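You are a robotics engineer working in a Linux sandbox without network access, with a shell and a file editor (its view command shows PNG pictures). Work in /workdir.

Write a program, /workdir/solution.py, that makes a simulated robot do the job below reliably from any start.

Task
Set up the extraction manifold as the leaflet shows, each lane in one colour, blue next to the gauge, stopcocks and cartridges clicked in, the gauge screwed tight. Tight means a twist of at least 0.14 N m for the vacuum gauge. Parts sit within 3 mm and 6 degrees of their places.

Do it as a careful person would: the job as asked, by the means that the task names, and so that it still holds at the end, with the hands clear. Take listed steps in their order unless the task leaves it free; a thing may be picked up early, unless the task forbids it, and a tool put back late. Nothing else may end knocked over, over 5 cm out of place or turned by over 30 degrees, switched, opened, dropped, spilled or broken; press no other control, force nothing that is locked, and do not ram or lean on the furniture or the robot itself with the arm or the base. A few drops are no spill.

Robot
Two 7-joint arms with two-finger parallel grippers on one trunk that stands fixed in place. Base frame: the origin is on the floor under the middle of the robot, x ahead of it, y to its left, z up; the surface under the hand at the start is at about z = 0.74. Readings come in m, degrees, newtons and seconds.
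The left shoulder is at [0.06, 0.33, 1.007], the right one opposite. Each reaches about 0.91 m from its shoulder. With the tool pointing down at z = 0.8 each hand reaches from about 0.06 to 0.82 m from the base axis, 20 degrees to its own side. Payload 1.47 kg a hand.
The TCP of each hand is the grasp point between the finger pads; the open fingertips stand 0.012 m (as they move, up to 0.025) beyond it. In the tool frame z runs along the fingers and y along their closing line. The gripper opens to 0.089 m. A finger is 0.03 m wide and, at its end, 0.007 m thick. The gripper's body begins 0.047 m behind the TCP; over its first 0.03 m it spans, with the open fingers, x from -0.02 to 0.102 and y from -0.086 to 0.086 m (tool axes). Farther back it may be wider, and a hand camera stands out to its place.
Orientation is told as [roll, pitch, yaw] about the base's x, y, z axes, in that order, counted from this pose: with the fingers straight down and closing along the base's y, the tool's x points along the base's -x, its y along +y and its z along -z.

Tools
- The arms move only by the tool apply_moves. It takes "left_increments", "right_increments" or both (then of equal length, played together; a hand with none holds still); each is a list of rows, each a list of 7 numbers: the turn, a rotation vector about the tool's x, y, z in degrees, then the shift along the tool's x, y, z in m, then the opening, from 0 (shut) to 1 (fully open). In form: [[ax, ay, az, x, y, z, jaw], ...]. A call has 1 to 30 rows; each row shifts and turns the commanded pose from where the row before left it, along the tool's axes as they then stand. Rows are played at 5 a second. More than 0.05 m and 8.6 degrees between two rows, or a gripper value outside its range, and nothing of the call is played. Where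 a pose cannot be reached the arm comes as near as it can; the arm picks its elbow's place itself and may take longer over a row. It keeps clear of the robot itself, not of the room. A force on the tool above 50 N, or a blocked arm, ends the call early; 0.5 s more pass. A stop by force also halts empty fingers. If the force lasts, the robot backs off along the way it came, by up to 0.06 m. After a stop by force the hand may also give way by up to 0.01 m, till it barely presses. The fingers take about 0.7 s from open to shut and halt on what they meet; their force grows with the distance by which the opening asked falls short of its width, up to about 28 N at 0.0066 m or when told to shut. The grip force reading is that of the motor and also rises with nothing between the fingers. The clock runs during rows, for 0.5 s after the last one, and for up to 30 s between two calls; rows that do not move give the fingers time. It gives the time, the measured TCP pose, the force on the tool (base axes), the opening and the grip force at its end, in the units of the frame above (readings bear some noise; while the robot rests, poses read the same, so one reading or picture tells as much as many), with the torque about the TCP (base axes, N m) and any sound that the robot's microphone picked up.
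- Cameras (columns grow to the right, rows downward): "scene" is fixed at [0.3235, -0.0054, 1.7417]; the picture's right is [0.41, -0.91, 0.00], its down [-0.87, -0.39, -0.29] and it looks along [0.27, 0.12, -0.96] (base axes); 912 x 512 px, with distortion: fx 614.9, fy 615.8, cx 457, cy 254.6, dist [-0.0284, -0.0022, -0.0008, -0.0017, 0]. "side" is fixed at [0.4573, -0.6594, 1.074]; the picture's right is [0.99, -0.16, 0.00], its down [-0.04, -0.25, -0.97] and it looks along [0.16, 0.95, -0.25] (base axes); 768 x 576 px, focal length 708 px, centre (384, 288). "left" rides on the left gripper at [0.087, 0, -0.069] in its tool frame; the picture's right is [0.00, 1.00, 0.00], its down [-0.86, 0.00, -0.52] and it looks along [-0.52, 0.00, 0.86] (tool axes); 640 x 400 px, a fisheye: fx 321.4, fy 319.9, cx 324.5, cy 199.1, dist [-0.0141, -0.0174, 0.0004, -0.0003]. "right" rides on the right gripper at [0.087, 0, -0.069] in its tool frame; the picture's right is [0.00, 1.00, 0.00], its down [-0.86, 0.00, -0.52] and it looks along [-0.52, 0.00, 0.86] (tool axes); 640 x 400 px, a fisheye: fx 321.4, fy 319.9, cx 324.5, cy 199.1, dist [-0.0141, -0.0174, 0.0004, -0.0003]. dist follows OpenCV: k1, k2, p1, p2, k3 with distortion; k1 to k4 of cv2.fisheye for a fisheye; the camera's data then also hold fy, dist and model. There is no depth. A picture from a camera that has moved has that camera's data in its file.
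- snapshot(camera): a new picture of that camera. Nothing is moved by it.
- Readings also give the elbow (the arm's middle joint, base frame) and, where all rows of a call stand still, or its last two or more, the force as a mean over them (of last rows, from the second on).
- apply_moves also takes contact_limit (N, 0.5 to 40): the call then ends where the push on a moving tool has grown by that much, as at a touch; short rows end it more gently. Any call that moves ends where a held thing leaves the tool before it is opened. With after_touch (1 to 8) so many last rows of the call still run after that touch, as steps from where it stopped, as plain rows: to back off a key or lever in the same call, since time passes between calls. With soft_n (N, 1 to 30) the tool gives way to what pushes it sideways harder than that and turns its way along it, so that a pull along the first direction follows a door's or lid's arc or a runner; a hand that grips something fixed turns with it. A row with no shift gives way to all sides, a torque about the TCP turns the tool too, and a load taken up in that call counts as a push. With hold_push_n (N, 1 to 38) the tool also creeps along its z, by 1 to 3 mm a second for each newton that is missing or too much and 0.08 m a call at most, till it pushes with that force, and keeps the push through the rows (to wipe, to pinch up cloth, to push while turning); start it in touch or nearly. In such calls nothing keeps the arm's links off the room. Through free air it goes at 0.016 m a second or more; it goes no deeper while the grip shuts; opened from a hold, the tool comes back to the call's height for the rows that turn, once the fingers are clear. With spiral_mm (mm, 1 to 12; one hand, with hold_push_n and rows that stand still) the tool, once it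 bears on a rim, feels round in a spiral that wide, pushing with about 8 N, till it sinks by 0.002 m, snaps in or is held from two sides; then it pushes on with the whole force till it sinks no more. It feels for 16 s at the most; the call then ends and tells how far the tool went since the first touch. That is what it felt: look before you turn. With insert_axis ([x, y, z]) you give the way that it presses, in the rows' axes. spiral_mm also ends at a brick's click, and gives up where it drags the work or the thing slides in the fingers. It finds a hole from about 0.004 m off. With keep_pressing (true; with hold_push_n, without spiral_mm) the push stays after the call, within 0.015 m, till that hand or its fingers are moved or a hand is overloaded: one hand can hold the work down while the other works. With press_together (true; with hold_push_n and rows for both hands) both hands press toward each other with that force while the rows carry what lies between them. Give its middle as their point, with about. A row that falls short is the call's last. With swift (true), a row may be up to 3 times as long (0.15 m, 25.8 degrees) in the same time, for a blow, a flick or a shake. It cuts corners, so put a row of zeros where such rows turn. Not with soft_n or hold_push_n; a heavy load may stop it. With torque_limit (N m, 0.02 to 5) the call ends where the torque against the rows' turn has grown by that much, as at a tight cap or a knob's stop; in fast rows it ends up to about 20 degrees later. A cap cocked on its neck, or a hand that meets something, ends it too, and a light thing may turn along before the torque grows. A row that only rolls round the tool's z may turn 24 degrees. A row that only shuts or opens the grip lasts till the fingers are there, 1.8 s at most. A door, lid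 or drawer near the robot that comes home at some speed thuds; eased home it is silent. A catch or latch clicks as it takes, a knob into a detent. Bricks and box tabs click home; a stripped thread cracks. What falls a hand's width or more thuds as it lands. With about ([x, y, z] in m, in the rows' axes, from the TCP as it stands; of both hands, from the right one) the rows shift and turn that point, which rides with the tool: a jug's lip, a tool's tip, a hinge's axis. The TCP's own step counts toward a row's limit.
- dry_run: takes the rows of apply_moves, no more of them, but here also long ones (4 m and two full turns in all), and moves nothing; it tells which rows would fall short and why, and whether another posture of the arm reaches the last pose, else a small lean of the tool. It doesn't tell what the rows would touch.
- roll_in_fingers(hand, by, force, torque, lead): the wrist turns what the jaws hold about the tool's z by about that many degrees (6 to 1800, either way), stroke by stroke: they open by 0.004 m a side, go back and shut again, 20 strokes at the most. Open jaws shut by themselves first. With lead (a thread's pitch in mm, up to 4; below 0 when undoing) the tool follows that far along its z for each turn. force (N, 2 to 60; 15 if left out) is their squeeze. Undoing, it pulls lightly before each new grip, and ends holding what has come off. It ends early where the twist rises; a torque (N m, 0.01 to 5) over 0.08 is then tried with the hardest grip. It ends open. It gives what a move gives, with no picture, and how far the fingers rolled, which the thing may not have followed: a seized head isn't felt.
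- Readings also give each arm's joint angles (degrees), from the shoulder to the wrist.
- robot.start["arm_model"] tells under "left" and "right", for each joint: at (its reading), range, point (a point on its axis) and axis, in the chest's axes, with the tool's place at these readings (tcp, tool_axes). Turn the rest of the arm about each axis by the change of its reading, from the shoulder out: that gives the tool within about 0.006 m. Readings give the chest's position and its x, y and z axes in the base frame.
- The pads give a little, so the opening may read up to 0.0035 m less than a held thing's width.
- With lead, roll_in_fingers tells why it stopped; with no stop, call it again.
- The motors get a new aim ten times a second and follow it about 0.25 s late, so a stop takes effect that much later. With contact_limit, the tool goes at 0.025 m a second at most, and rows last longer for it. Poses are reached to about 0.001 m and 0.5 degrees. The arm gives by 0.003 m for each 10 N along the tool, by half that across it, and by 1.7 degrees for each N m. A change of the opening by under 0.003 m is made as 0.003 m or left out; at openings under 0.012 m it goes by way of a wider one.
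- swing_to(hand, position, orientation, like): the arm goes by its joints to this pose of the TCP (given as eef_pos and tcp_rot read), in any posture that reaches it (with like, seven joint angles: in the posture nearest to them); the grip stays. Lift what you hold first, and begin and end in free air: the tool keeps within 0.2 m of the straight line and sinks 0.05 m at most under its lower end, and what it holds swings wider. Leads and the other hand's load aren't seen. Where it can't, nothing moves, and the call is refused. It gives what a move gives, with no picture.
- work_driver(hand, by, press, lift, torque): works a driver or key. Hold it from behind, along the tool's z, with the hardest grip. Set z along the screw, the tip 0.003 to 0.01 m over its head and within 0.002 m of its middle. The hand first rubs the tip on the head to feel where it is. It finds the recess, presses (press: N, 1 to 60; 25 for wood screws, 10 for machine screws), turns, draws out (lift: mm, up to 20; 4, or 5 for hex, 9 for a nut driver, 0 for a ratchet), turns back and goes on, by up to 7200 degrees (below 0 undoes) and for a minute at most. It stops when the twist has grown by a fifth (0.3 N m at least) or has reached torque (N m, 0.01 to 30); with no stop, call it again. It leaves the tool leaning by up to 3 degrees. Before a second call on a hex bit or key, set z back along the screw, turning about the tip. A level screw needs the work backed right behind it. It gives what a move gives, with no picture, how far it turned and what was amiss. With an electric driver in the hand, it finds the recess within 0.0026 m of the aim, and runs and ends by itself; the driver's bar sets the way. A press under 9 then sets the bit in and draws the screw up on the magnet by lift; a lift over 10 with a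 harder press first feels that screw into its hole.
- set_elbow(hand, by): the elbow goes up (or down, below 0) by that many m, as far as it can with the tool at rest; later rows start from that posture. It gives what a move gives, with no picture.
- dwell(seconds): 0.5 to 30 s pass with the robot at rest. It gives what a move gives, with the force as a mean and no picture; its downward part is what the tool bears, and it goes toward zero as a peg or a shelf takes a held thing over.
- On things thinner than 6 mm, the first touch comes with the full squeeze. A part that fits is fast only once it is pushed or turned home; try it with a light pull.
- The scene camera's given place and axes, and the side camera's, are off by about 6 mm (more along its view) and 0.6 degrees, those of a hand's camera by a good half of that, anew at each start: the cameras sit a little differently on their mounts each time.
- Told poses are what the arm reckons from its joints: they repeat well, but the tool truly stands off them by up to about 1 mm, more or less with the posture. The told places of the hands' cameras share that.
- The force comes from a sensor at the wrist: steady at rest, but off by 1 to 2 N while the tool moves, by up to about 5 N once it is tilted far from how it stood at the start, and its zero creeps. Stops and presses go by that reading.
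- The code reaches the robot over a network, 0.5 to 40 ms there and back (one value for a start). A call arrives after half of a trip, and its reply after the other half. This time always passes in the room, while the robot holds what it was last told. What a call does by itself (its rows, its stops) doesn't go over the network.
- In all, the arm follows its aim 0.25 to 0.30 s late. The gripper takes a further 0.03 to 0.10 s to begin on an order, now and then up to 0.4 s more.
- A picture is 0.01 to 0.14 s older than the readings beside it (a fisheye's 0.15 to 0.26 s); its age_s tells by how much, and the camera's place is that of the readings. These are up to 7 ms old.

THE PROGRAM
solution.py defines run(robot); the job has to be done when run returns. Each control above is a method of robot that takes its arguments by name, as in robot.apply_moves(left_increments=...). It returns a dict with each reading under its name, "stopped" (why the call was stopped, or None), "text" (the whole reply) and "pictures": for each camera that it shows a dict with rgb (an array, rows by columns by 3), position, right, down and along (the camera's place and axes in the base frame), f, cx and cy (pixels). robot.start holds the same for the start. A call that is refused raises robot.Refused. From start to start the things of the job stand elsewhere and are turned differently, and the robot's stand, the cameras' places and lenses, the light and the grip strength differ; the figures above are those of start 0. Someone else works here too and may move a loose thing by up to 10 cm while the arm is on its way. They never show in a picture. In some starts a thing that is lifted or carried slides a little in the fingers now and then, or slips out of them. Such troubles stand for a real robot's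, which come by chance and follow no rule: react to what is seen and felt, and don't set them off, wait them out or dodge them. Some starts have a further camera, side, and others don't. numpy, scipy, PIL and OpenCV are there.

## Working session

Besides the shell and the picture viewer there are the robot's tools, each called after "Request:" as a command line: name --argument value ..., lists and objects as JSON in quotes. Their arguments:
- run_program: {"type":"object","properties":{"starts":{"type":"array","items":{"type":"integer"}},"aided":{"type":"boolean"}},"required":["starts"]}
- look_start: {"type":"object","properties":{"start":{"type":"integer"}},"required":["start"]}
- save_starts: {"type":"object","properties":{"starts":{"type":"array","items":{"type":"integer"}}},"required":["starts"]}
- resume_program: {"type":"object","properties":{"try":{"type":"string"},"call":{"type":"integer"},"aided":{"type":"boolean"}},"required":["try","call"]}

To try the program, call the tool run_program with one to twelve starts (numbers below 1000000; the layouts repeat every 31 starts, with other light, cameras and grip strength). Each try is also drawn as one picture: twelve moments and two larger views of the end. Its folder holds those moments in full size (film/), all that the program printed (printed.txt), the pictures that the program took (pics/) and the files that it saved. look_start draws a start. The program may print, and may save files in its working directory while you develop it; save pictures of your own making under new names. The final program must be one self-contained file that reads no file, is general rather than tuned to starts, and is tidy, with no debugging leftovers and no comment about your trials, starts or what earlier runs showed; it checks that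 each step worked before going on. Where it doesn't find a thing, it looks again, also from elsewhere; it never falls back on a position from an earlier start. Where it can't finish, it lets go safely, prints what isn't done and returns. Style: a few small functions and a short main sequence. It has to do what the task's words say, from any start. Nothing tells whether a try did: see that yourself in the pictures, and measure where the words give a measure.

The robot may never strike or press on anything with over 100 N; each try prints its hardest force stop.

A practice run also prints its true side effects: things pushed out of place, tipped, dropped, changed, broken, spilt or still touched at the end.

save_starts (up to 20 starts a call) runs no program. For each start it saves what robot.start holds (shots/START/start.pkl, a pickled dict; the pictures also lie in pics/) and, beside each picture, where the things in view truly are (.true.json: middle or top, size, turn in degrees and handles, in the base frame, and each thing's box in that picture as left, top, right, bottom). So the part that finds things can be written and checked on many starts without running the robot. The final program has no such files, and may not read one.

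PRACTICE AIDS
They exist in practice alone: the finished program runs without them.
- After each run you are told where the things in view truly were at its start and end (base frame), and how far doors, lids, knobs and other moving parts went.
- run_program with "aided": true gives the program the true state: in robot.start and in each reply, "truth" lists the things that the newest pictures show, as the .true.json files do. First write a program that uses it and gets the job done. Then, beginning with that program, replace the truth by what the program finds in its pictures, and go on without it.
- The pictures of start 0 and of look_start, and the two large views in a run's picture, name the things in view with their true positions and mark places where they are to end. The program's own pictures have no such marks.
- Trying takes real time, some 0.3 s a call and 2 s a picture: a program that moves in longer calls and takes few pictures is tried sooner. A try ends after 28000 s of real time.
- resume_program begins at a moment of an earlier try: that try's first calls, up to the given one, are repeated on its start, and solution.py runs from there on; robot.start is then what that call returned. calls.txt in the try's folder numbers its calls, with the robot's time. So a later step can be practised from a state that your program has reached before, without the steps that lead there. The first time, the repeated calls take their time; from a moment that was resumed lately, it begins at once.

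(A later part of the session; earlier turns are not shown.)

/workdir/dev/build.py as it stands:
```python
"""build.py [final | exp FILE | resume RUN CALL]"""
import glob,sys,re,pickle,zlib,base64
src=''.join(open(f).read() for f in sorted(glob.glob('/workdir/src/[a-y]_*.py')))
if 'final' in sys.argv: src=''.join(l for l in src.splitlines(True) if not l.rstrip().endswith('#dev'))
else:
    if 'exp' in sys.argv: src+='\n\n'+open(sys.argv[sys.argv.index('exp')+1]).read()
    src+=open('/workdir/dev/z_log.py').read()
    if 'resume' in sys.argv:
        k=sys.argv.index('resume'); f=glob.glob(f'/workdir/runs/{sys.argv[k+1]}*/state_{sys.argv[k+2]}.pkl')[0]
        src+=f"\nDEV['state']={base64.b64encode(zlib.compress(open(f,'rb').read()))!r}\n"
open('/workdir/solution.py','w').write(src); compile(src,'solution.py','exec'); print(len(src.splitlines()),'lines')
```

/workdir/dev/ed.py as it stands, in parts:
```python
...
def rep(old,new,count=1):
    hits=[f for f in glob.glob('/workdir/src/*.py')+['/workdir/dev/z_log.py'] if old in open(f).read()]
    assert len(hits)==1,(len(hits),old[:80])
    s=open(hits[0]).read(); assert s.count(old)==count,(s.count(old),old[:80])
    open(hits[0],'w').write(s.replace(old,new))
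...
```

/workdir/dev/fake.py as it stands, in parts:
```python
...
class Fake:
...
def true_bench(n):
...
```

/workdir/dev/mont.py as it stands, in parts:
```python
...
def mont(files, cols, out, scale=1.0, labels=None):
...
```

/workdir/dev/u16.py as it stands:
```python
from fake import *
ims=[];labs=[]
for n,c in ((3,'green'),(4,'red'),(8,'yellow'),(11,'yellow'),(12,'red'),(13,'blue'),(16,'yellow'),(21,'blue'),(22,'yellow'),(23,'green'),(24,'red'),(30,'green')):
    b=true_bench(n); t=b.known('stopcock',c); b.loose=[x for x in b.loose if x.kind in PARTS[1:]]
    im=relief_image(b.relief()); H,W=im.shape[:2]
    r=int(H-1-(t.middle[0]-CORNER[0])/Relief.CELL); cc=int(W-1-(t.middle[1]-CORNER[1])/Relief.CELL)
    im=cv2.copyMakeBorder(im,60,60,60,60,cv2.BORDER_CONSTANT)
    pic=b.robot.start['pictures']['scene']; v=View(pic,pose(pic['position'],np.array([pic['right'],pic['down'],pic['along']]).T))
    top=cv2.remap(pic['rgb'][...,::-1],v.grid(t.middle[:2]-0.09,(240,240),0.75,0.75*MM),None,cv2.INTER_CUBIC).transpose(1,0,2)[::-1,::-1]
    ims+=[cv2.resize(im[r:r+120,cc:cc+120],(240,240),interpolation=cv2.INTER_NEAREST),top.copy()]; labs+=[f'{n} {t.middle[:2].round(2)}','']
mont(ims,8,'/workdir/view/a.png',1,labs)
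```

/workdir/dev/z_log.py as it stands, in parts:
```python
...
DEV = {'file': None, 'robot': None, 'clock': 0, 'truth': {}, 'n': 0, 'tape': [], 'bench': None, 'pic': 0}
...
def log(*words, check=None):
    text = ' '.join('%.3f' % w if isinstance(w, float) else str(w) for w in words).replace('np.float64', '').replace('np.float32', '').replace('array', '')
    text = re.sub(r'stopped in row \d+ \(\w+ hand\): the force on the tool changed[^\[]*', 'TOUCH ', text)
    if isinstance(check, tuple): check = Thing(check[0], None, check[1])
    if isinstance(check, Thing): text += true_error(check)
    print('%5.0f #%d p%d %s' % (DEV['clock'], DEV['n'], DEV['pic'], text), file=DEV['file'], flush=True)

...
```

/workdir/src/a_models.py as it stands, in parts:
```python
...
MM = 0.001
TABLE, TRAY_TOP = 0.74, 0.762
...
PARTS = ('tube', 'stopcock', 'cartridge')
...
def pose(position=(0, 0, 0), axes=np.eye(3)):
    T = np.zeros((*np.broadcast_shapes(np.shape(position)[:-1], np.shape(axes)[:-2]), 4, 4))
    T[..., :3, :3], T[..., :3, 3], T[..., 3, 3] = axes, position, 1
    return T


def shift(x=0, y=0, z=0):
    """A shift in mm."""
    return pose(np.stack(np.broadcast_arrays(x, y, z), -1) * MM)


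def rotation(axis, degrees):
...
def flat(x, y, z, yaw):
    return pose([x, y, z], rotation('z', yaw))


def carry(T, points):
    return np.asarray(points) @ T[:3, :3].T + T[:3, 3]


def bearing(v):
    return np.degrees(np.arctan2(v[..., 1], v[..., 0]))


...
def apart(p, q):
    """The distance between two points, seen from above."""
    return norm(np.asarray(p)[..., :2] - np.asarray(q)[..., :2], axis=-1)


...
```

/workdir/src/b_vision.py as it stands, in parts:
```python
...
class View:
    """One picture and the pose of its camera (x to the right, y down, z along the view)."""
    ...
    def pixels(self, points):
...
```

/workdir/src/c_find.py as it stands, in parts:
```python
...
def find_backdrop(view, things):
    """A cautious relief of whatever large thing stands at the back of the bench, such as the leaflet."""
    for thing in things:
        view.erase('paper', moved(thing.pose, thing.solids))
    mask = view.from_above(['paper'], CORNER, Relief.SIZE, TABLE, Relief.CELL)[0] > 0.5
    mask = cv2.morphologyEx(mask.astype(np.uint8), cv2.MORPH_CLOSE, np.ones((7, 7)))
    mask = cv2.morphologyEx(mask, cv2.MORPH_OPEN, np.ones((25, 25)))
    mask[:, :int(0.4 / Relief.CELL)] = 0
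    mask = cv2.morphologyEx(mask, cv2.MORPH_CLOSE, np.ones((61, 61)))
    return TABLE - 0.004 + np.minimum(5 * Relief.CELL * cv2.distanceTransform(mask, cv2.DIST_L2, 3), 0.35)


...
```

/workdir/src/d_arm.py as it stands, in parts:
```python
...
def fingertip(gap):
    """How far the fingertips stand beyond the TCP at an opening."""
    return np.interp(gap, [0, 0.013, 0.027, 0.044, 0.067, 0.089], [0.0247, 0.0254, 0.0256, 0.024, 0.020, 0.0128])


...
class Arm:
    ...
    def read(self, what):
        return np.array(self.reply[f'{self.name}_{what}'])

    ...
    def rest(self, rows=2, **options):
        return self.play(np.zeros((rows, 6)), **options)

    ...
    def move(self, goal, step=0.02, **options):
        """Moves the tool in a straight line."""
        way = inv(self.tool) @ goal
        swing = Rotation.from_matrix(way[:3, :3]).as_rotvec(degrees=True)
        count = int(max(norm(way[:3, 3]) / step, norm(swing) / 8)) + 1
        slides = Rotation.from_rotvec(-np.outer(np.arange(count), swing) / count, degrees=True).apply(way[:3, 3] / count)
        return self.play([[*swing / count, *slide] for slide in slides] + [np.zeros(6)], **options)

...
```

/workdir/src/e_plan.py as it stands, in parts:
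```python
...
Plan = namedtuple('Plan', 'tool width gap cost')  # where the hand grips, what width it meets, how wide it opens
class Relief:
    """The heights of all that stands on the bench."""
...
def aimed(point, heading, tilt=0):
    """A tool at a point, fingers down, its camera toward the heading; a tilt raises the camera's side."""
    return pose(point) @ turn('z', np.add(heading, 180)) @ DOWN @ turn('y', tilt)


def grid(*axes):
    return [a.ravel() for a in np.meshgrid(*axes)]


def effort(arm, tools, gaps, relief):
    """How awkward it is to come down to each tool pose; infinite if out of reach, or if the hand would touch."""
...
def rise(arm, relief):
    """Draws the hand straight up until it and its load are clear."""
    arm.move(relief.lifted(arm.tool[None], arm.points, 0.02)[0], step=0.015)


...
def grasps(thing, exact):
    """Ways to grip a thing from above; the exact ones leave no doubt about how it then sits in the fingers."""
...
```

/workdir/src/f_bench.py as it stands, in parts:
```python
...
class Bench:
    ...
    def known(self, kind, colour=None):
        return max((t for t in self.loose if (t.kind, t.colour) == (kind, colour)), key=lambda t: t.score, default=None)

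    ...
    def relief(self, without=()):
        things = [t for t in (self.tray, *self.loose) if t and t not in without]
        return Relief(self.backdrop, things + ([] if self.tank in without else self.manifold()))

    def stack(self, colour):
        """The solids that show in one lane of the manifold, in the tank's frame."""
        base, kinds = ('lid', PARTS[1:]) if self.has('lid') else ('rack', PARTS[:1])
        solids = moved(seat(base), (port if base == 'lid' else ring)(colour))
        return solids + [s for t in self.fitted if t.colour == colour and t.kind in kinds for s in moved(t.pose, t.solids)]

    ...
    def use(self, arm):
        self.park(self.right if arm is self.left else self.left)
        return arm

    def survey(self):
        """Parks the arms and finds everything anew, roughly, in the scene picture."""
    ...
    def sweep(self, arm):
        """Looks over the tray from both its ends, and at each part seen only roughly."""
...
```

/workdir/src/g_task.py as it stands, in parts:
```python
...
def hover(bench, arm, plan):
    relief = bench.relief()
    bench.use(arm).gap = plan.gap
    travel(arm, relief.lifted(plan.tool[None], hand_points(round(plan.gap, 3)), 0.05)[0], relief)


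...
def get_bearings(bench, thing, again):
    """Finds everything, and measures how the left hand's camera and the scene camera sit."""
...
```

```bash
cd /workdir && cat dev/z_log.py dev/replay.py dev/lg.sh dev/tp.py dev/pics.py dev/ed.py && python3 dev/u16.py
```

```text
# ---- development wrapper
import sys, pickle, time, traceback, os, re
np.set_printoptions(precision=3, suppress=True, linewidth=200)
NAMES = {'tube': 'collection tube', 'rack': 'tube rack', 'lid': 'manifold lid', 'tank': 'manifold tank', 'gauge': 'vacuum gauge'}
MID = {'tube': 34, 'stopcock': 8.5, 'cartridge': 29, 'rack': 38, 'lid': 28, 'gauge': 18, 'tank': 55}
DEV = {'file': None, 'robot': None, 'clock': 0, 'truth': {}, 'n': 0, 'tape': [], 'bench': None, 'pic': 0}

def true_error(thing):
    t = DEV['truth'].get(((thing.colour + ' ') if thing.colour else '') + NAMES.get(thing.kind, thing.kind))
    if not t: return ''
    c = carry(thing.pose, [0.024 * (thing.kind == 'tank'), 0, MID[thing.kind] * MM])
    yaw = wrap(bearing(thing.pose[:3, 0]) + (thing.twist or 0) - t['yaw'] + 90 * (thing.kind == 'stopcock'))
    if thing.kind == 'stopcock' and thing.twist is not None: c = carry(thing.pose @ turn('z', thing.twist), [0.00335, 0, 0.0085])
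    show = thing.kind in ('rack', 'lid', 'tank') or thing.kind == 'stopcock' and not thing.lying
    return ' [err %s%s%s]' % (((c - t['centre']) / MM).round(1), ' yaw %.1f' % yaw * show, ' tilt %s' % t['tilt'] * (t['tilt'] not in (0, 90)))

def log(*words, check=None):
    text = ' '.join('%.3f' % w if isinstance(w, float) else str(w) for w in words).replace('np.float64', '').replace('np.float32', '').replace('array', '')
    text = re.sub(r'stopped in row \d+ \(\w+ hand\): the force on the tool changed[^\[]*', 'TOUCH ', text)
    if isinstance(check, tuple): check = Thing(check[0], None, check[1])
    if isinstance(check, Thing): text += true_error(check)
    print('%5.0f #%d p%d %s' % (DEV['clock'], DEV['n'], DEV['pic'], text), file=DEV['file'], flush=True)

class Taped:
    def __init__(self, robot): self._r, self.start, self.Refused = robot, robot.start, robot.Refused
    def __getattr__(self, name):
        def call(**kw):
            DEV['n'] += 1
            try: reply = getattr(self._r, name)(**kw)
            except self.Refused as e:
                DEV['tape'].append((name, kw, str(e))); log('REFUSED', name, e); raise
            DEV['tape'].append((name, kw, reply)); DEV['clock'] = reply.get('clock', DEV['clock'])
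            if name == 'snapshot': DEV['pic'] += 1
            if reply.get('truth'): DEV['truth'].update({t['name']: t for t in reply['truth']})
            if 'hold_push_n' in kw or name == 'roll_in_fingers' or reply.get('stopped') and 'contact_limit' not in kw:
                log('   text:', [l for l in reply['text'].split('\n') if not l.startswith(('left', 'right', 'chest', 'clock'))])
            return reply
        return call

def checkpoint(bench, steps):
    if DEV.get('state'):
        import zlib, base64
        s = pickle.loads(zlib.decompress(base64.b64decode(DEV.pop('state'))))
        bench.tank, bench.tray = Thing('tank', None, s['tank']), Thing('tray', None, s['tray'])
        bench.loose, bench.fitted = [Thing(**t) for t in s['loose']], [Thing(**t) for t in s['fitted']]
        bench.scene_error, bench.backdrop = s['err'], s['backdrop']
        (bench.left.mount, bench.right.mount), (bench.left.gap, bench.right.gap) = s['mounts'], s['gaps']
        del steps[:len(steps) - s.get('left', 8)]; DEV['n'] = s.get('n', 189); DEV['resumed'] = s
    elif bench.tank and type(bench.robot._r).__name__ != 'Tape':
        b = bench
        pickle.dump(dict(tank=b.tank.pose, tray=b.tray.pose, loose=[vars(t) for t in b.loose], fitted=[vars(t) for t in b.fitted], err=b.scene_error,
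                         mounts=(b.left.mount, b.right.mount), gaps=(b.left.gap, b.right.gap), backdrop=b.backdrop, left=len(steps), n=DEV['n']), open(f"state_{DEV['n']}.pkl", 'wb'))
    log('=====', steps[0][1])
    if len(steps) <= DEV.get('stop', 0): raise SystemError('dev stop')

main_run = run
def run(robot):
    DEV['file'] = open('log.txt', 'w'); t0 = time.process_time()
    try: main_run(Taped(robot))
    except Exception:
        log('CRASH', ' | '.join(f'{f.name}:{f.lineno}' for f in traceback.extract_tb(sys.exc_info()[2])), repr(sys.exc_info()[1])); print('CRASH', repr(sys.exc_info()[1])[:200])
    finally:
        log('END cpu', time.process_time() - t0)
        if type(robot).__name__ != 'Tape': pickle.dump((dict(robot.start), DEV['tape']), open('tape.pkl', 'wb')); pickle.dump(DEV.get('resumed'), open('resumed.pkl', 'wb'))
"""replay(run): runs the sources (or the run's own solution.py) on a recorded tape, as long as the calls stay the same."""
import sys,glob,pickle,os
sys.path.insert(0,'/workdir/dev')
from mont import mont
for f in sorted(glob.glob('/workdir/src/[a-y]_*.py'))+['/workdir/dev/z_log.py']: exec(compile(open(f).read(),f,'exec'))
class End(BaseException): pass
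def folder(run): return sorted(glob.glob(f'/workdir/runs/{run}*'),key=len)[0]
class Tape:
    class Refused(Exception): pass
    def __init__(s,run,stop=None,begin=None):
        d=folder(run); s.start,s.tape=pickle.load(open(d+'/tape.pkl','rb')); s.i=0
        state=pickle.load(open(d+'/resumed.pkl','rb')) if os.path.exists(d+'/resumed.pkl') else None
        s.base=state.get('n',189) if state else 0
        if begin:
            state=pickle.load(open(d+f'/state_{begin}.pkl','rb')); s.i=begin-s.base
            s.start=dict(s.start)
            for n,k,r in s.tape[:s.i]:
                if n!='snapshot' and not isinstance(r,str): s.start=r
            DEV['pic']=sum(n=='snapshot' for n,k,r in s.tape[:s.i])
        if state:
            import zlib,base64; DEV['state']=base64.b64encode(zlib.compress(pickle.dumps(state)))
        s.stop=stop and stop-s.base
    def __getattr__(s,name):
        def call(**kw):
            if s.i>=len(s.tape) or s.i==s.stop: raise End()
            n,k,r=s.tape[s.i]; s.i+=1
            if n!=name: print('DIVERGED at',s.i+s.base,n,name); raise End()
            if isinstance(r,str): raise s.Refused(r)
            return r
        return call
VIEWS=[]; BENCH=[]
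_vi=View.__init__
def _init(s,*a): _vi(s,*a); VIEWS.append(s); s.truth=dict(DEV['truth'])
View.__init__=_init
_bi=Bench.__init__
def _binit(s,*a): _bi(s,*a); BENCH.append(s)
Bench.__init__=_binit
def replay(run,stop=None,quiet=True,begin=None):
    DEV['file']=open('/tmp/replay.log','w') if quiet else sys.stdout; DEV['n']=0
    try: main_run(Taped(Tape(run,stop,begin)))
    except End: return sys.exc_info()[2]
    except Exception: print(traceback.format_exc()[-400:]); return sys.exc_info()[2]
def frame(tb,name):
    out=None
    while tb:
        if tb.tb_frame.f_code.co_name==name: out=tb.tb_frame.f_locals
        tb=tb.tb_next
    return out
def state(run,n):
    """bench at a checkpoint"""
    DEV['file']=open('/tmp/replay.log','w'); t=Taped(Tape(run,None,n)); b=Bench(t); checkpoint(b,job()); return b
def shot(run,n,mounts=None):
    """view of the snapshot that is call n"""
    t=Tape(run); name,k,r=t.tape[n-1-t.base]; cam=k['camera']; pic=r['pictures'][cam]
    if cam=='scene': v=View(pic,pose(pic['position'],np.array([pic['right'],pic['down'],pic['along']]).T))
    else:
        last=sorted(glob.glob(folder(run)+'/state_*.pkl'),key=lambda f:int(f.split('_')[-1][:-4]))
        m=pickle.load(open(last[-1],'rb'))['mounts'][cam=='right'] if last else CAMERA
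        a=Arm(t,cam); a.reply=[x for nm,_,x in t.tape[:n-1-t.base] if nm!='snapshot' and not isinstance(x,str)][-1]; v=View(pic,a.tool@m); v.tool=a.tool
    v.truth={x['name']:x for x in r.get('truth',[])}; return v
def draw(v,things,scale=1):
    im=cv2.resize(v.picture['rgb'][...,::-1],None,fx=scale,fy=scale,interpolation=cv2.INTER_CUBIC)
    for t in things:
        for p,pts in (moved(t.pose,t.solids) if isinstance(t,Thing) else t):
            if p is None: continue
            uv=(v.pixels(pts)+0.5)*scale-0.5
            cv2.polylines(im,[cv2.convexHull(np.int32(uv*16))],True,(255,0,255),1,cv2.LINE_AA,4)
    return im
def crop(v,point,things=(),half=50,scale=4):
    c=np.int32(v.pixels(np.asarray(point,float))); im=draw(v,things,scale); im=cv2.copyMakeBorder(im,*[half*scale]*4,cv2.BORDER_CONSTANT)
    return im[c[1]*scale:(c[1]+2*half)*scale,c[0]*scale:(c[0]+2*half)*scale].copy()
def relief_image(r):
    h=np.uint8(np.clip((r.grown[0]-0.736)/0.15,0,1)**0.5*255); return cv2.applyColorMap(h.T[::-1,::-1].copy(),cv2.COLORMAP_VIRIDIS)
#!/bin/bash
# lg.sh RUN [from-regex] [n] [width]
f=$(ls /workdir/runs/$1*/log.txt | head -1)
awk -v pat="${2:-.}" 'go || $0 ~ pat {go=1; print}' $f | grep -v "survey\|descended" | sed -E 's/([0-9]\.[0-9]{3})[0-9]+/\1/g; s/(-?[1-9][0-9]*\.[0-9])[0-9]+/\1/g; s/ +/ /g; s/ None//g; s/\[ /[/g; s/ \]/]/g; s/stopped in row.*measured one/SANK/; s/the //g; s/np.int64//' | cut -c1-${4:-150} | head -${3:-80}
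import sys,glob,pickle,numpy as np
np.set_printoptions(precision=4,suppress=True,linewidth=200)
start,tape=pickle.load(open(glob.glob(f'/workdir/runs/{sys.argv[1]}*/tape.pkl')[0],'rb'))
a,b=int(sys.argv[2]),int(sys.argv[3]); name=sys.argv[4] if len(sys.argv)>4 else None
for i in range(a,min(b,len(tape))+1):
    n,k,r=tape[i-1]
    if isinstance(r,str): print(i,n,'REFUSED',r); continue
    h=k.get('hand') or k.get('camera') or ('left' if 'left_increments' in k else 'right')
    if n=='snapshot': print(i,n,h); continue
    t=[x for x in r.get('truth',[]) if name and x['name']==name]
    print(i,'%.0f'%r['clock'],n[:5],h[0],{x:y for x,y in k.items() if x in('contact_limit','hold_push_n','spiral_mm','soft_n')} or '',np.array(r[h+'_eef_pos']),np.array(r[h+'_tcp_rot']).round(0),'F',np.array(r[h+'_ft_force']),'w',r[h+'_grip_width'],r[h+'_finger_force'],(r['stopped'] or '')[:0 if not r['stopped'] else 15],[l for l in r['text'].split('\n') if 'heard' in l] or '',*[(x['centre'],x['yaw'],x['tilt']) for x in t])
import sys,glob,pickle; sys.path.insert(0,'/workdir/dev')
from mont import *
start,tape=pickle.load(open(glob.glob(f'/workdir/runs/{sys.argv[1]}*/tape.pkl')[0],'rb'))
P=[None]+[list(r['pictures'].values())[0]['rgb'][...,::-1] for n,k,r in tape if n=='snapshot']
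ids=[int(a) for a in sys.argv[2].split(',')]
mont([cv2.resize(P[i],(640,400)) if P[i].shape[0]>400 else P[i].copy() for i in ids],int(sys.argv[3]) if len(sys.argv)>3 else 3,'/workdir/view/a.png',float(sys.argv[4]) if len(sys.argv)>4 else 0.75,ids)
import glob
def rep(old,new,count=1):
    hits=[f for f in glob.glob('/workdir/src/*.py')+['/workdir/dev/z_log.py'] if old in open(f).read()]
    assert len(hits)==1,(len(hits),old[:80])
    s=open(hits[0]).read(); assert s.count(old)==count,(s.count(old),old[:80])
    open(hits[0],'w').write(s.replace(old,new))
def redef(head,new):
    """replaces the function/method that starts with the line `head`"""
    hits=[f for f in glob.glob('/workdir/src/*.py') if '\n'+head in open(f).read()]
    assert len(hits)==1,(len(hits),head)
    L=open(hits[0]).read().split('\n'); i=[k for k,l in enumerate(L) if l.startswith(head)]; assert len(i)==1,head
    i=i[0]; ind=len(head)-len(head.lstrip()); j=i+1
    while j<len(L) and (not L[j].strip() or len(L[j])-len(L[j].lstrip())>ind): j+=1
    while not L[j-1].strip(): j-=1
    if not new:
        while j<len(L) and not L[j].strip(): j+=1
    open(hits[0],'w').write('\n'.join(L[:i]+(new.strip('\n').split('\n') if new else [])+L[j:]))
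```

View /workdir/start0/pics/000_scene.png

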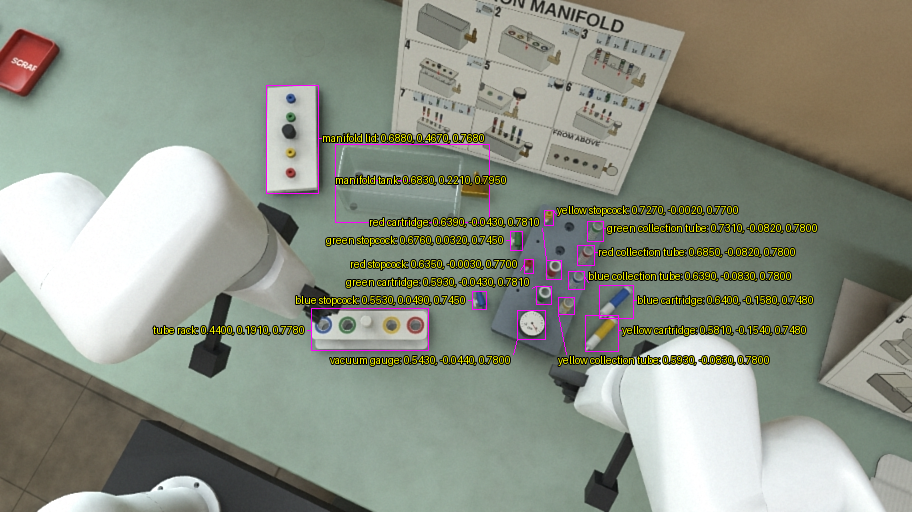

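View /workdir/view/a.png

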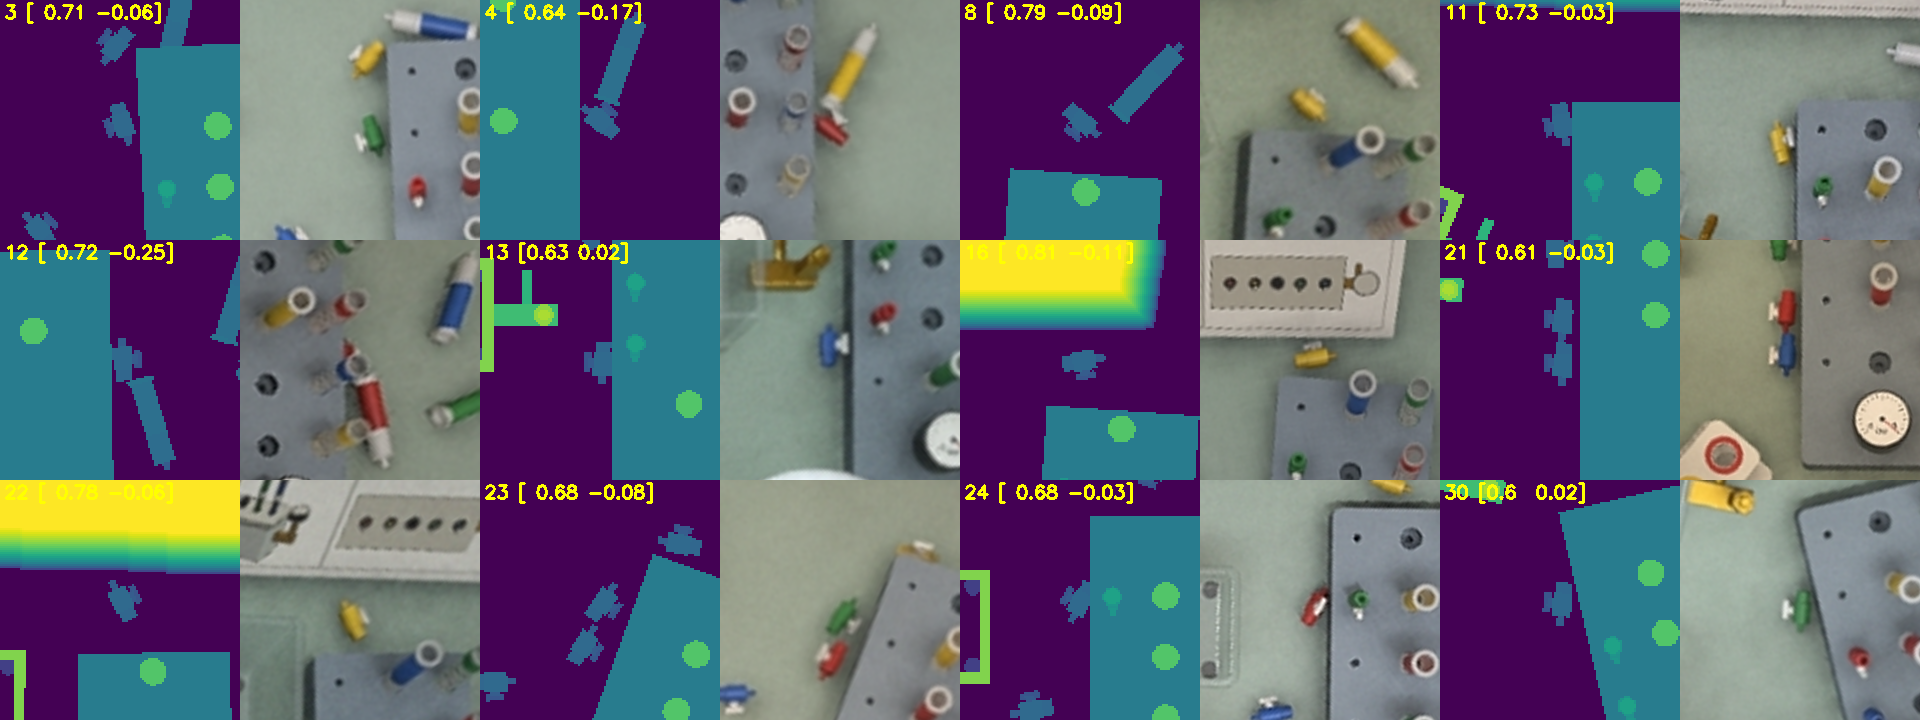

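```bash
cd /workdir && cat > dev/w1.py <<'E'
from fake import *
ims=[];labs=[]
for n in range(31):
    r=Fake(n)
    if 'side' in r.start['pictures'] and len(ims)<6:
        ims.append(r.start['pictures']['side']['rgb'][...,::-1].copy()); labs.append(n)
mont(ims,3,'/workdir/view/a.png',0.7,labs)
E
cd dev && python3 w1.py
```

```text
(no output)
```

View /workdir/view/a.png

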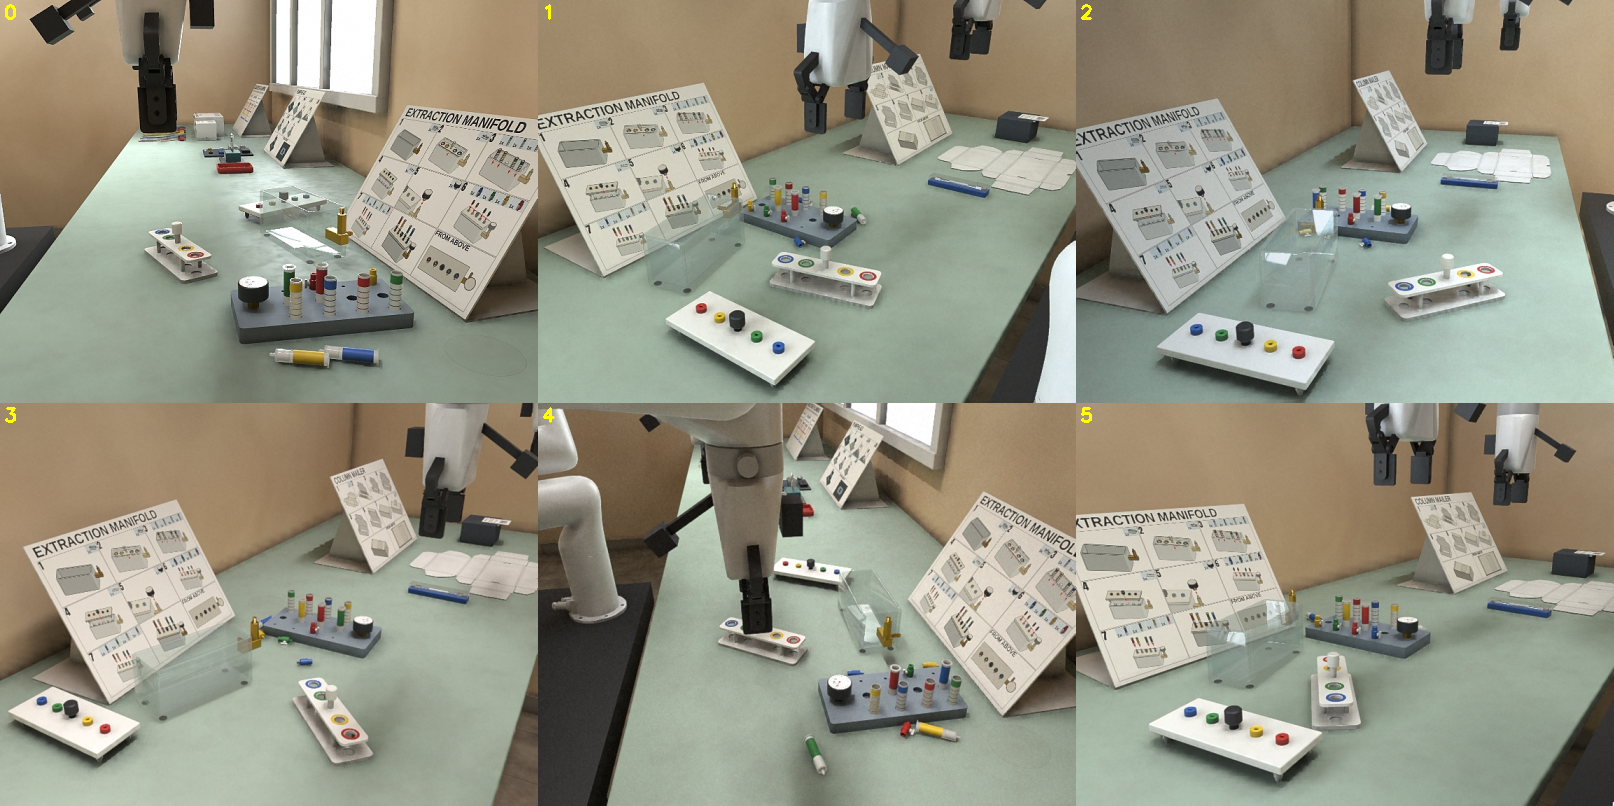

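```bash
cd /workdir/dev && cat > w2.py <<'E'
from fake import *
r=Fake(0)
def V(c):
    pic=r.start['pictures'][c]; return View(pic,pose(pic['position'],np.array([pic['right'],pic['down'],pic['along']]).T))
s,d=V('scene'),V('side')
def res(x):
    p=np.array([x[0],x[1],x[2]]); yaw,lean,W,H=x[3:]
    R=rotation('z',yaw); left=R[:,1]; up=R@[np.sin(np.radians(lean)),0,np.cos(np.radians(lean))]
    return np.r_[s.pixels(p)-(621,193),s.pixels(p+H*up)-(684,32),d.pixels(p)-(698.6,453),d.pixels(p+W*left+H*up)-(581,151), (s.pixels(p+W*left)-(392,149))*0.2]
x=least_squares(res,[0.8,-0.1,0.745,0,30,0.4,0.3]); print(x.x,x.fun)
print(d.picture.keys())
E
python3 w2.py; python3 u15.py 3 4 8 11 12 13 16 21 22 23 24 25 27 28 30
```

```text
3 [4. 4. 4.] 0 [ 0.47 -0.02] -108 4 2 1 3 | L8 0 | inf a7>L4 3 5 | 5 0 1 1
4 [5. 5. 5.] 0 [0.4  0.02] -90 3 2 1 3 | L0 0 | 1 a11>5 7 inf | 2 1 5 1
8 [7. 7. 7.] 0 [0.42 0.1 ] 108 4 2 1 3 | L1 0 | 2 inf 1 6 | 2 1 a7>1 1
11 [4. 4. 4.] 0 [0.45 0.  ] -113 3 2 1 3 | L2 0 | 5 inf 5 1 | a9>1 0 1 3
12 [3. 3. 3.] 0 [0.47 0.09] 99 3 2 1 4 | L1 1 | 6 4 1 inf | 2 1 2 6
13 [5. 5. 5.] 0 [0.4  0.02] -90 3 2 1 3 | L1 0 | 2 La10>5 inf 1 | 7 1 1 3
16 [4. 4. 4.] 0 [0.48 0.02] -110 3 2 1 3 | L1 0 | 1 inf 5 4 | 2 0 1 1
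21 [5. 5. 5.] 0 [0.42 0.  ] -95 3 2 1 3 | L1 0 | a9>3 a8>4 inf a9>3 | 2 1 1 1
22 [5. 5. 5.] 0 [0.4  0.02] 89 3 2 1 3 | L1 0 | 1 inf 1 5 | 2 1 1 1
23 [5. 5. 5.] 0 [0.4  0.01] 88 4 1 1 3 | L1 0 | inf a8>4 3 a6>3 | 4 0 0 1
24 [5. 5. 5.] 0 [0.4  0.02] 90 3 2 1 3 | L0 0 | 6 a9>4 3 inf | 2 0 1 1
25 [7. 7. 7.] 0 [0.42 0.07] -66 3 2 1 3 | L1 0 | 5 2 5 4 | a10>1 1 1 2
27 [41.  5.  5.] 1 [0.4  0.01] -92 4 5 1 4 | - 0 | 5 La8>5 4 4 | 3 1 2 1
28 [3. 3. 3.] 0 [ 0.45 -0.03] -1 3 1 0 3 | L1 0 | 6 a6>4 1 1 | a11>1 1 0 1
30 [5. 5. 5.] 0 [0.4 0.1] -103 3 1 0 3 | L2 0 | inf a14>L3 0 5 | a6>1 4 1 0Traceback (most recent call last):
  File "/workdir/dev/w2.py", line 5, in <module>
    s,d=V('scene'),V('side')
                   ~^^^^^^^^
  File "/workdir/dev/w2.py", line 4, in V
    pic=r.start['pictures'][c]; return View(pic,pose(pic['position'],np.array([pic['right'],pic['down'],pic['along']]).T))
                                       ~~~~^^^^^^^^^^^^^^^^^^^^^^^^^^^^^^^^^^^^^^^^^^^^^^^^^^^^^^^^^^^^^^^^^^^^^^^^^^^^^^^
  File "/workdir/dev/replay.py", line 33, in _init
    def _init(s,*a): _vi(s,*a); VIEWS.append(s); s.truth=dict(DEV['truth'])
                     ~~~^^^^^^
  File "/workdir/src/b_vision.py", line 14, in __init__
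    bench = cv2.remap(rgb, self.grid((0.3, -0.45), (50, 90), TABLE, 0.01), None, cv2.INTER_NEAREST)
                           ~~~~~~~~~^^^^^^^^^^^^^^^^^^^^^^^^^^^^^^^^^^^^^
  File "/workdir/src/b_vision.py", line 76, in grid
    return self.pixels(np.stack([x, y, np.full_like(x, z)], -1)).astype(np.float32)
           ~~~~~~~~~~~^^^^^^^^^^^^^^^^^^^^^^^^^^^^^^^^^^^^^^^^^^
  File "/workdir/src/b_vision.py", line 20, in pixels
    pic, k = self.picture, self.picture['dist']
                           ~~~~~~~~~~~~^^^^^^^^
KeyError: 'dist'
```

```bash
cd /workdir/dev && sed -i "s/pic=r.start\['pictures'\]\[c\]; return/pic=r.start['pictures'][c]; pic.setdefault('dist',[0]*5); pic.setdefault('model','pin'); pic.setdefault('fy',pic['f']); return/" w2.py && python3 w2.py
```

```text
[ 0.849 -0.1    0.747 11.085 24.572  0.374  0.286] [  6.707 -12.233   3.728  -1.192  -8.026   3.178  -1.57    1.908   5.936  -2.347]
dict_keys(['position', 'right', 'down', 'along', 'f', 'cx', 'cy', 'age_s', 'rgb', 'dist', 'model', 'fy'])
```

```bash
cd /workdir/dev && python3 - <<'E'
from ed import *
rep("np.minimum(5 * Relief.CELL * cv2.distanceTransform(mask, cv2.DIST_L2, 3), 0.35)","np.minimum(2.4 * Relief.CELL * np.cumsum(mask, 1, np.float32), 0.35)")
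E
cat > w3.py <<'E'
from fake import *
for n,c in ((8,'yellow'),(16,'yellow'),(22,'yellow')):
    b=true_bench(n); t=b.known('stopcock',c); b.loose=[x for x in b.loose if x.kind in PARTS[1:]]; b.tank.pose=flat(0.42,0.02,TABLE,90)
    print(n,t.middle,bearing(t.pose[:3,2]))
    for name,rel in (('all',b.relief([t])),('no tray',b.relief([t,b.tray]+[x for x in b.loose if not x.lying])),('no back',Relief(b.backdrop*0+0.736,[x for x in b.loose+[b.tray] if x is not t])),('none',Relief(b.backdrop*0+0.736,[]))):
      for arm in (b.right,b.left):
        tools,w,g,costs=map(np.array,zip(*grasps(t,False)))
        e=costs+effort(arm,tools,g,rel); k=np.argmin(e)
        print('  ',name,arm.name,np.isfinite(e).sum(),e[k].round(1),w[k].round(3),tools[k,:3,2].round(2),tools[k,:3,0].round(2))
E
python3 w3.py
```

```text
8 [ 0.787 -0.089  0.747] 49.00000000000001
   all right 0 inf 0.02 [-0.33 -0.38 -0.87] [ 0.57  0.65 -0.5 ]
   all left 0 inf 0.02 [-0.33 -0.38 -0.87] [ 0.57  0.65 -0.5 ]
   no tray right 37 7.5 0.023 [ 0.22  0.45 -0.87] [0.38 0.78 0.5 ]
   no tray left 4 10.7 0.031 [ 0.49 -0.42 -0.77] [ 0.58 -0.5   0.64]
   no back right 0 inf 0.02 [-0.33 -0.38 -0.87] [ 0.57  0.65 -0.5 ]
   no back left 0 inf 0.02 [-0.33 -0.38 -0.87] [ 0.57  0.65 -0.5 ]
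   none right 90 5.1 0.02 [ 0.22  0.26 -0.94] [-0.62 -0.71 -0.34]
   none left 8 9.7 0.031 [ 0.49 -0.42 -0.77] [ 0.58 -0.5   0.64]
16 [ 0.807 -0.113  0.747] 100.0
   all right 0 inf 0.02 [ 0.09 -0.49 -0.87] [-0.15  0.85 -0.5 ]
   all left 0 inf 0.02 [ 0.09 -0.49 -0.87] [-0.15  0.85 -0.5 ]
   no tray right 22 9.2 0.031 [ 0.49  0.09 -0.87] [0.85 0.15 0.5 ]
   no tray left 6 13.0 0.027 [ 0.49 -0.59 -0.64] [ 0.41 -0.49  0.77]
   no back right 2 6.0 0.031 [ 0.34  0.06 -0.94] [0.93 0.16 0.34]
   no back left 0 inf 0.02 [ 0.09 -0.49 -0.87] [-0.15  0.85 -0.5 ]
   none right 44 6.0 0.031 [ 0.34  0.06 -0.94] [0.93 0.16 0.34]
   none left 6 13.0 0.027 [ 0.49 -0.59 -0.64] [ 0.41 -0.49  0.77]
22 [ 0.779 -0.061  0.747] -155.0
   all right 0 inf 0.02 [ 0.45  0.21 -0.87] [-0.78 -0.37 -0.5 ]
   all left 0 inf 0.02 [ 0.45  0.21 -0.87] [-0.78 -0.37 -0.5 ]
   no tray right 71 8.0 0.025 [ 0.34 -0.03 -0.94] [-0.94  0.08 -0.34]
   no tray left 26 9.2 0.023 [ 0.63  0.11 -0.77] [0.75 0.13 0.64]
   no back right 2 8.0 0.02 [ 0.31  0.14 -0.94] [0.85 0.4  0.34]
   no back left 3 11.3 0.031 [ 0.27 -0.58 -0.77] [ 0.32 -0.69  0.64]
   none right 114 5.0 0.02 [ 0.31  0.14 -0.94] [0.85 0.4  0.34]
   none left 32 8.8 0.031 [ 0.27 -0.58 -0.77] [ 0.32 -0.69  0.64]
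```

```bash
cd /workdir/dev && cat > w4.py <<'E'
from fake import *
def best_cost(b,t,things):
    rel=Relief(b.backdrop,things); out=[]
    for exact in (True,False):
        tools,w,g,costs=map(np.array,zip(*grasps(t,exact)))
        out.append(min((costs+effort(arm,tools,g,rel)+5*(arm is b.left)).min() for arm in (b.right,b.left)))
    return '%.0f/%.0f'%tuple(out)
for n,c in ((3,'green'),(4,'red'),(8,'yellow'),(11,'yellow'),(12,'red'),(13,'blue'),(16,'yellow'),(21,'blue'),(22,'yellow'),(23,'green'),(24,'red'),(30,'green')):
    b=true_bench(n); t=b.known('stopcock',c); rest=[x for x in b.loose if x.kind in PARTS[1:] and x is not t]
    out=[best_cost(b,t,rest+[b.tray])]
    for d in (25,40):
      out.append('|%d'%d)
      for name,(x,y) in (('x+',(1,0)),('x-',(-1,0)),('y+',(0,1)),('y-',(0,-1))):
        S=b.tray.pose@shift(d*x,d*y)@inv(b.tray.pose)
        if apart((S@b.tray.pose)[:3,3],t.middle)<apart(b.tray.pose[:3,3],t.middle): continue
        out.append(name+best_cost(b,t,[replace(p,pose=S@p.pose) if not p.lying else p for p in rest]+[replace(b.tray,pose=S@b.tray.pose)]))
    for p in rest:
        if apart(p.middle,t.middle)<0.12:
            r=best_cost(b,t,[q for q in rest if q is not p]+[b.tray])
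            if r!=out[0]: out.append(f'-{p.colour}{p.kind[0]}{"L" if p.lying else "U"} {r}')
    print(n,round(bearing(b.tray.pose[:3,0])),*out,flush=True)
E
python3 w4.py
```

```text
3 3 inf/inf |25 x-inf/inf y-2/2 |40 x-inf/14 y-2/2
4 0 inf/inf |25 x+inf/inf x-inf/inf y+inf/4 |40 x+inf/inf x-inf/inf y+inf/4 -yellowcL inf/4
8 -4 inf/inf |25 x-inf/8 y+inf/12 y-inf/8 |40 x-inf/8 y+inf/8 y-inf/8 -bluecU inf/8 -yellowcL inf/8
11 0 inf/inf |25 x-inf/6 y-inf/5 |40 x-inf/4 y-inf/4
12 1 inf/inf |25 x-inf/inf y+inf/4 |40 x-inf/inf y+inf/3 -redcL inf/10
13 0 inf/inf |25 x+inf/inf x-inf/inf y-2/2 |40 x+inf/inf x-inf/inf y-0/0
16 -4 inf/inf |25 x-inf/19 y-inf/inf |40 x-inf/14 y-inf/10 -bluecU inf/9
21 0 inf/inf |25 x+inf/inf y-1/1 |40 x+inf/inf y-1/1 -redsL inf/6
22 1 inf/inf |25 x-inf/10 y-inf/13 |40 x-inf/10 y-inf/9 -bluecU inf/9
23 -20 inf/inf |25 x-inf/inf y-2/2 |40 x-inf/inf y-2/2 -redsL inf/6
24 0 inf/inf |25 x-inf/inf y-inf/5 |40 x-inf/inf y-0/0
30 13 inf/inf |25 x-inf/inf y-0/0 |40 x-inf/inf y-0/0
```

```bash
cd /workdir && cat > dev/x_tray.py <<'E'
def run(robot):
    bench = Bench(robot)
    def where(): return [(DEV['truth'][n]['centre'], DEV['truth'][n]['yaw']) for n in ('vacuum gauge', 'green collection tube')]
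    try:
        get_bearings(bench, None, False)
        arm = bench.use(bench.right); bench.sweep(arm); log('START', where())
        for way, force, gap in (([0, -0.025, 0], 6, 0), ([0, 0.025, 0], 14, 0), ([-0.025, 0, 0], 10, 0)):
            way = np.array(way); relief = bench.relief([bench.tray])
            x, y, heading = grid(np.arange(-100, 101, 10), np.arange(-50, 51, 10), range(0, 360, 30))
            tools = aimed(carry(bench.tray.pose, MM * np.stack([x, y, 0 * x + 22 + fingertip(gap) / MM], -1)), heading)
            lever = np.abs(np.cross(tools[:, :3, 3] - bench.tray.pose[:3, 3], way / norm(way))[:, 2])
            cost = effort(arm, tools, gap, relief) + lever * 100; k = np.argmin(cost)
            log('spot', x[k], y[k], heading[k], cost[k])
            hover(bench, arm, Plan(tools[k], 0, gap, 0))
            arm.move(shift(z=8) @ tools[k], step=0.005, contact_limit=4)
            arm.move(shift(z=-3) @ tools[k], step=0.002, contact_limit=3)
            log('touched', (arm.tool - tools[k])[:3, 3] / MM, arm.read('ft_force'))
            arm.rest(3, hold_push_n=force, keep_pressing=True)
            log('pressed', (arm.tool - tools[k])[:3, 3] / MM, arm.read('ft_force'))
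            arm.move(pose(way) @ arm.tool, step=0.003, hold_push_n=force)
            log('drawn', (arm.tool - tools[k])[:3, 3] / MM, arm.read('ft_force'))
            rise(arm, bench.relief()); bench.survey(); bench.sweep(bench.use(arm)); log('NOW', where(), bench.tray.pose[:2, 3], bearing(bench.tray.pose[:3, 0]))
    except Exception: log('CRASH', traceback.format_exc()[-600:])
E
python3 dev/build.py exp dev/x_tray.py
```

```text
1575 lines
```

Request:
run_program --starts '[21]' --aided true

```text
start 21: the program ran to its end; ended at 167 s after 88 calls; force stops 0; side effects: none; picture: runs/020_start21/film.png
truly, at the start (base frame, m): manifold tank middle [0.671, 0.173, 0.795], turned -95.0 degrees; tube rack middle [0.467, 0.066, 0.778], turned 140.0 degrees; manifold lid middle [0.721, 0.397, 0.768], turned -22.0 degrees; red collection tube middle [0.688, -0.135, 0.78], turned 90.0 degrees; yellow collection tube middle [0.596, -0.135, 0.78], turned 90.0 degrees; green collection tube middle [0.734, -0.135, 0.78], turned 90.0 degrees; blue collection tube middle [0.642, -0.135, 0.78], turned 90.0 degrees; red stopcock middle [0.638, -0.022, 0.745], turned 86.0 degrees; red cartridge middle [0.642, -0.095, 0.781], turned 90.0 degrees; yellow stopcock middle [0.751, 0.008, 0.745], turned -16.0 degrees; yellow cartridge middle [0.688, -0.095, 0.781], turned 90.0 degrees; green stopcock middle [0.693, -0.023, 0.745], turned -89.0 degrees; green cartridge middle [0.679, -0.207, 0.748], turned -160.0 degrees; blue stopcock middle [0.605, -0.022, 0.745], turned 87.0 degrees; blue cartridge middle [0.734, -0.095, 0.781], turned 90.0 degrees; vacuum gauge middle [0.546, -0.095, 0.78], turned -90.0 degrees
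truly, at the end (base frame, m): manifold tank middle [0.671, 0.173, 0.795], turned -95.0 degrees; tube rack middle [0.467, 0.066, 0.778], turned 140.0 degrees; manifold lid middle [0.721, 0.397, 0.768], turned -22.0 degrees; red collection tube middle [0.674, -0.127, 0.78], turned 92.0 degrees; yellow collection tube middle [0.582, -0.13, 0.78], turned 92.0 degrees; green collection tube middle [0.72, -0.125, 0.78], turned 92.0 degrees; blue collection tube middle [0.628, -0.129, 0.78], turned 92.0 degrees; red stopcock middle [0.637, -0.02, 0.745], turned 88.0 degrees; red cartridge middle [0.627, -0.089, 0.781], turned 92.0 degrees; yellow stopcock middle [0.751, 0.008, 0.745], turned -16.0 degrees; yellow cartridge middle [0.673, -0.087, 0.781], turned 92.0 degrees; green stopcock middle [0.693, -0.018, 0.745], turned -88.0 degrees; green cartridge middle [0.679, -0.207, 0.748], turned -160.0 degrees; blue stopcock middle [0.605, -0.021, 0.745], turned 88.0 degrees; blue cartridge middle [0.719, -0.085, 0.781], turned 92.0 degrees; vacuum gauge middle [0.531, -0.092, 0.78], turned -88.0 degrees
```

```bash
cd /workdir && dev/lg.sh 020 START 40 260
```

```text
 41 #21 p7 START [([0.546, -0.095, 0.78], -90.0), ([0.734, -0.135, 0.78], 90.0)]
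 41 #21 p7 spot 0 -40 60 0.035
 51 #24 p7 touched [0.642 -0.235 -0.6] [-0.4 -0.1 0.4]
 52 #25 p7 text: []
 52 #25 p7 pressed [1.0 -0.235 -0.4] [-3.8 -1.6 7.8]
 55 #26 p7 text: []
 55 #26 p7 drawn [1.4 -22.8 -0.8] [-1.2 3. 7.]
 77 #39 p11 NOW [([0.548, -0.117, 0.78], -88.0), ([0.738, -0.15, 0.78], 92.0)] [0.636 -0.114] 2.4
 77 #39 p11 spot 0 30 90 0.130
 87 #42 p11 touched [0.096 0.271 -0.5] [0.1 0.4 0.7]
 88 #43 p11 text: []
 88 #43 p11 pressed [1.6 1.0 -0.6] [-4.9 -1.8 14.3]
 90 #44 p11 text: []
 90 #44 p11 drawn [3.6 24.8 -0.6] [-2.5 -3. 14.1]
 123 #65 p17 NOW [([0.552, -0.093, 0.78], -88.0), ([0.741, -0.126, 0.78], 92.0)] [0.641 -0.089] 2.0
 123 #65 p17 spot -40 0 60 0.145
 132 #68 p17 touched [0.307 -0.2 -0.3] [-0.2 -0.2 0.6]
 133 #69 p17 text: []
 133 #69 p17 pressed [1.3 0.6 -0.5] [-3.4 -1.4 10.9]
 136 #70 p17 text: []
 136 #70 p17 drawn [-20.2 0.7 -0.7] [2.2 -0.6 10.2]
 168 #88 p22 NOW [([0.531, -0.092, 0.78], -88.0), ([0.72, -0.125, 0.78], 92.0)] [0.615 -0.091] 1.3
 168 #88 p22 END cpu 53.2
```

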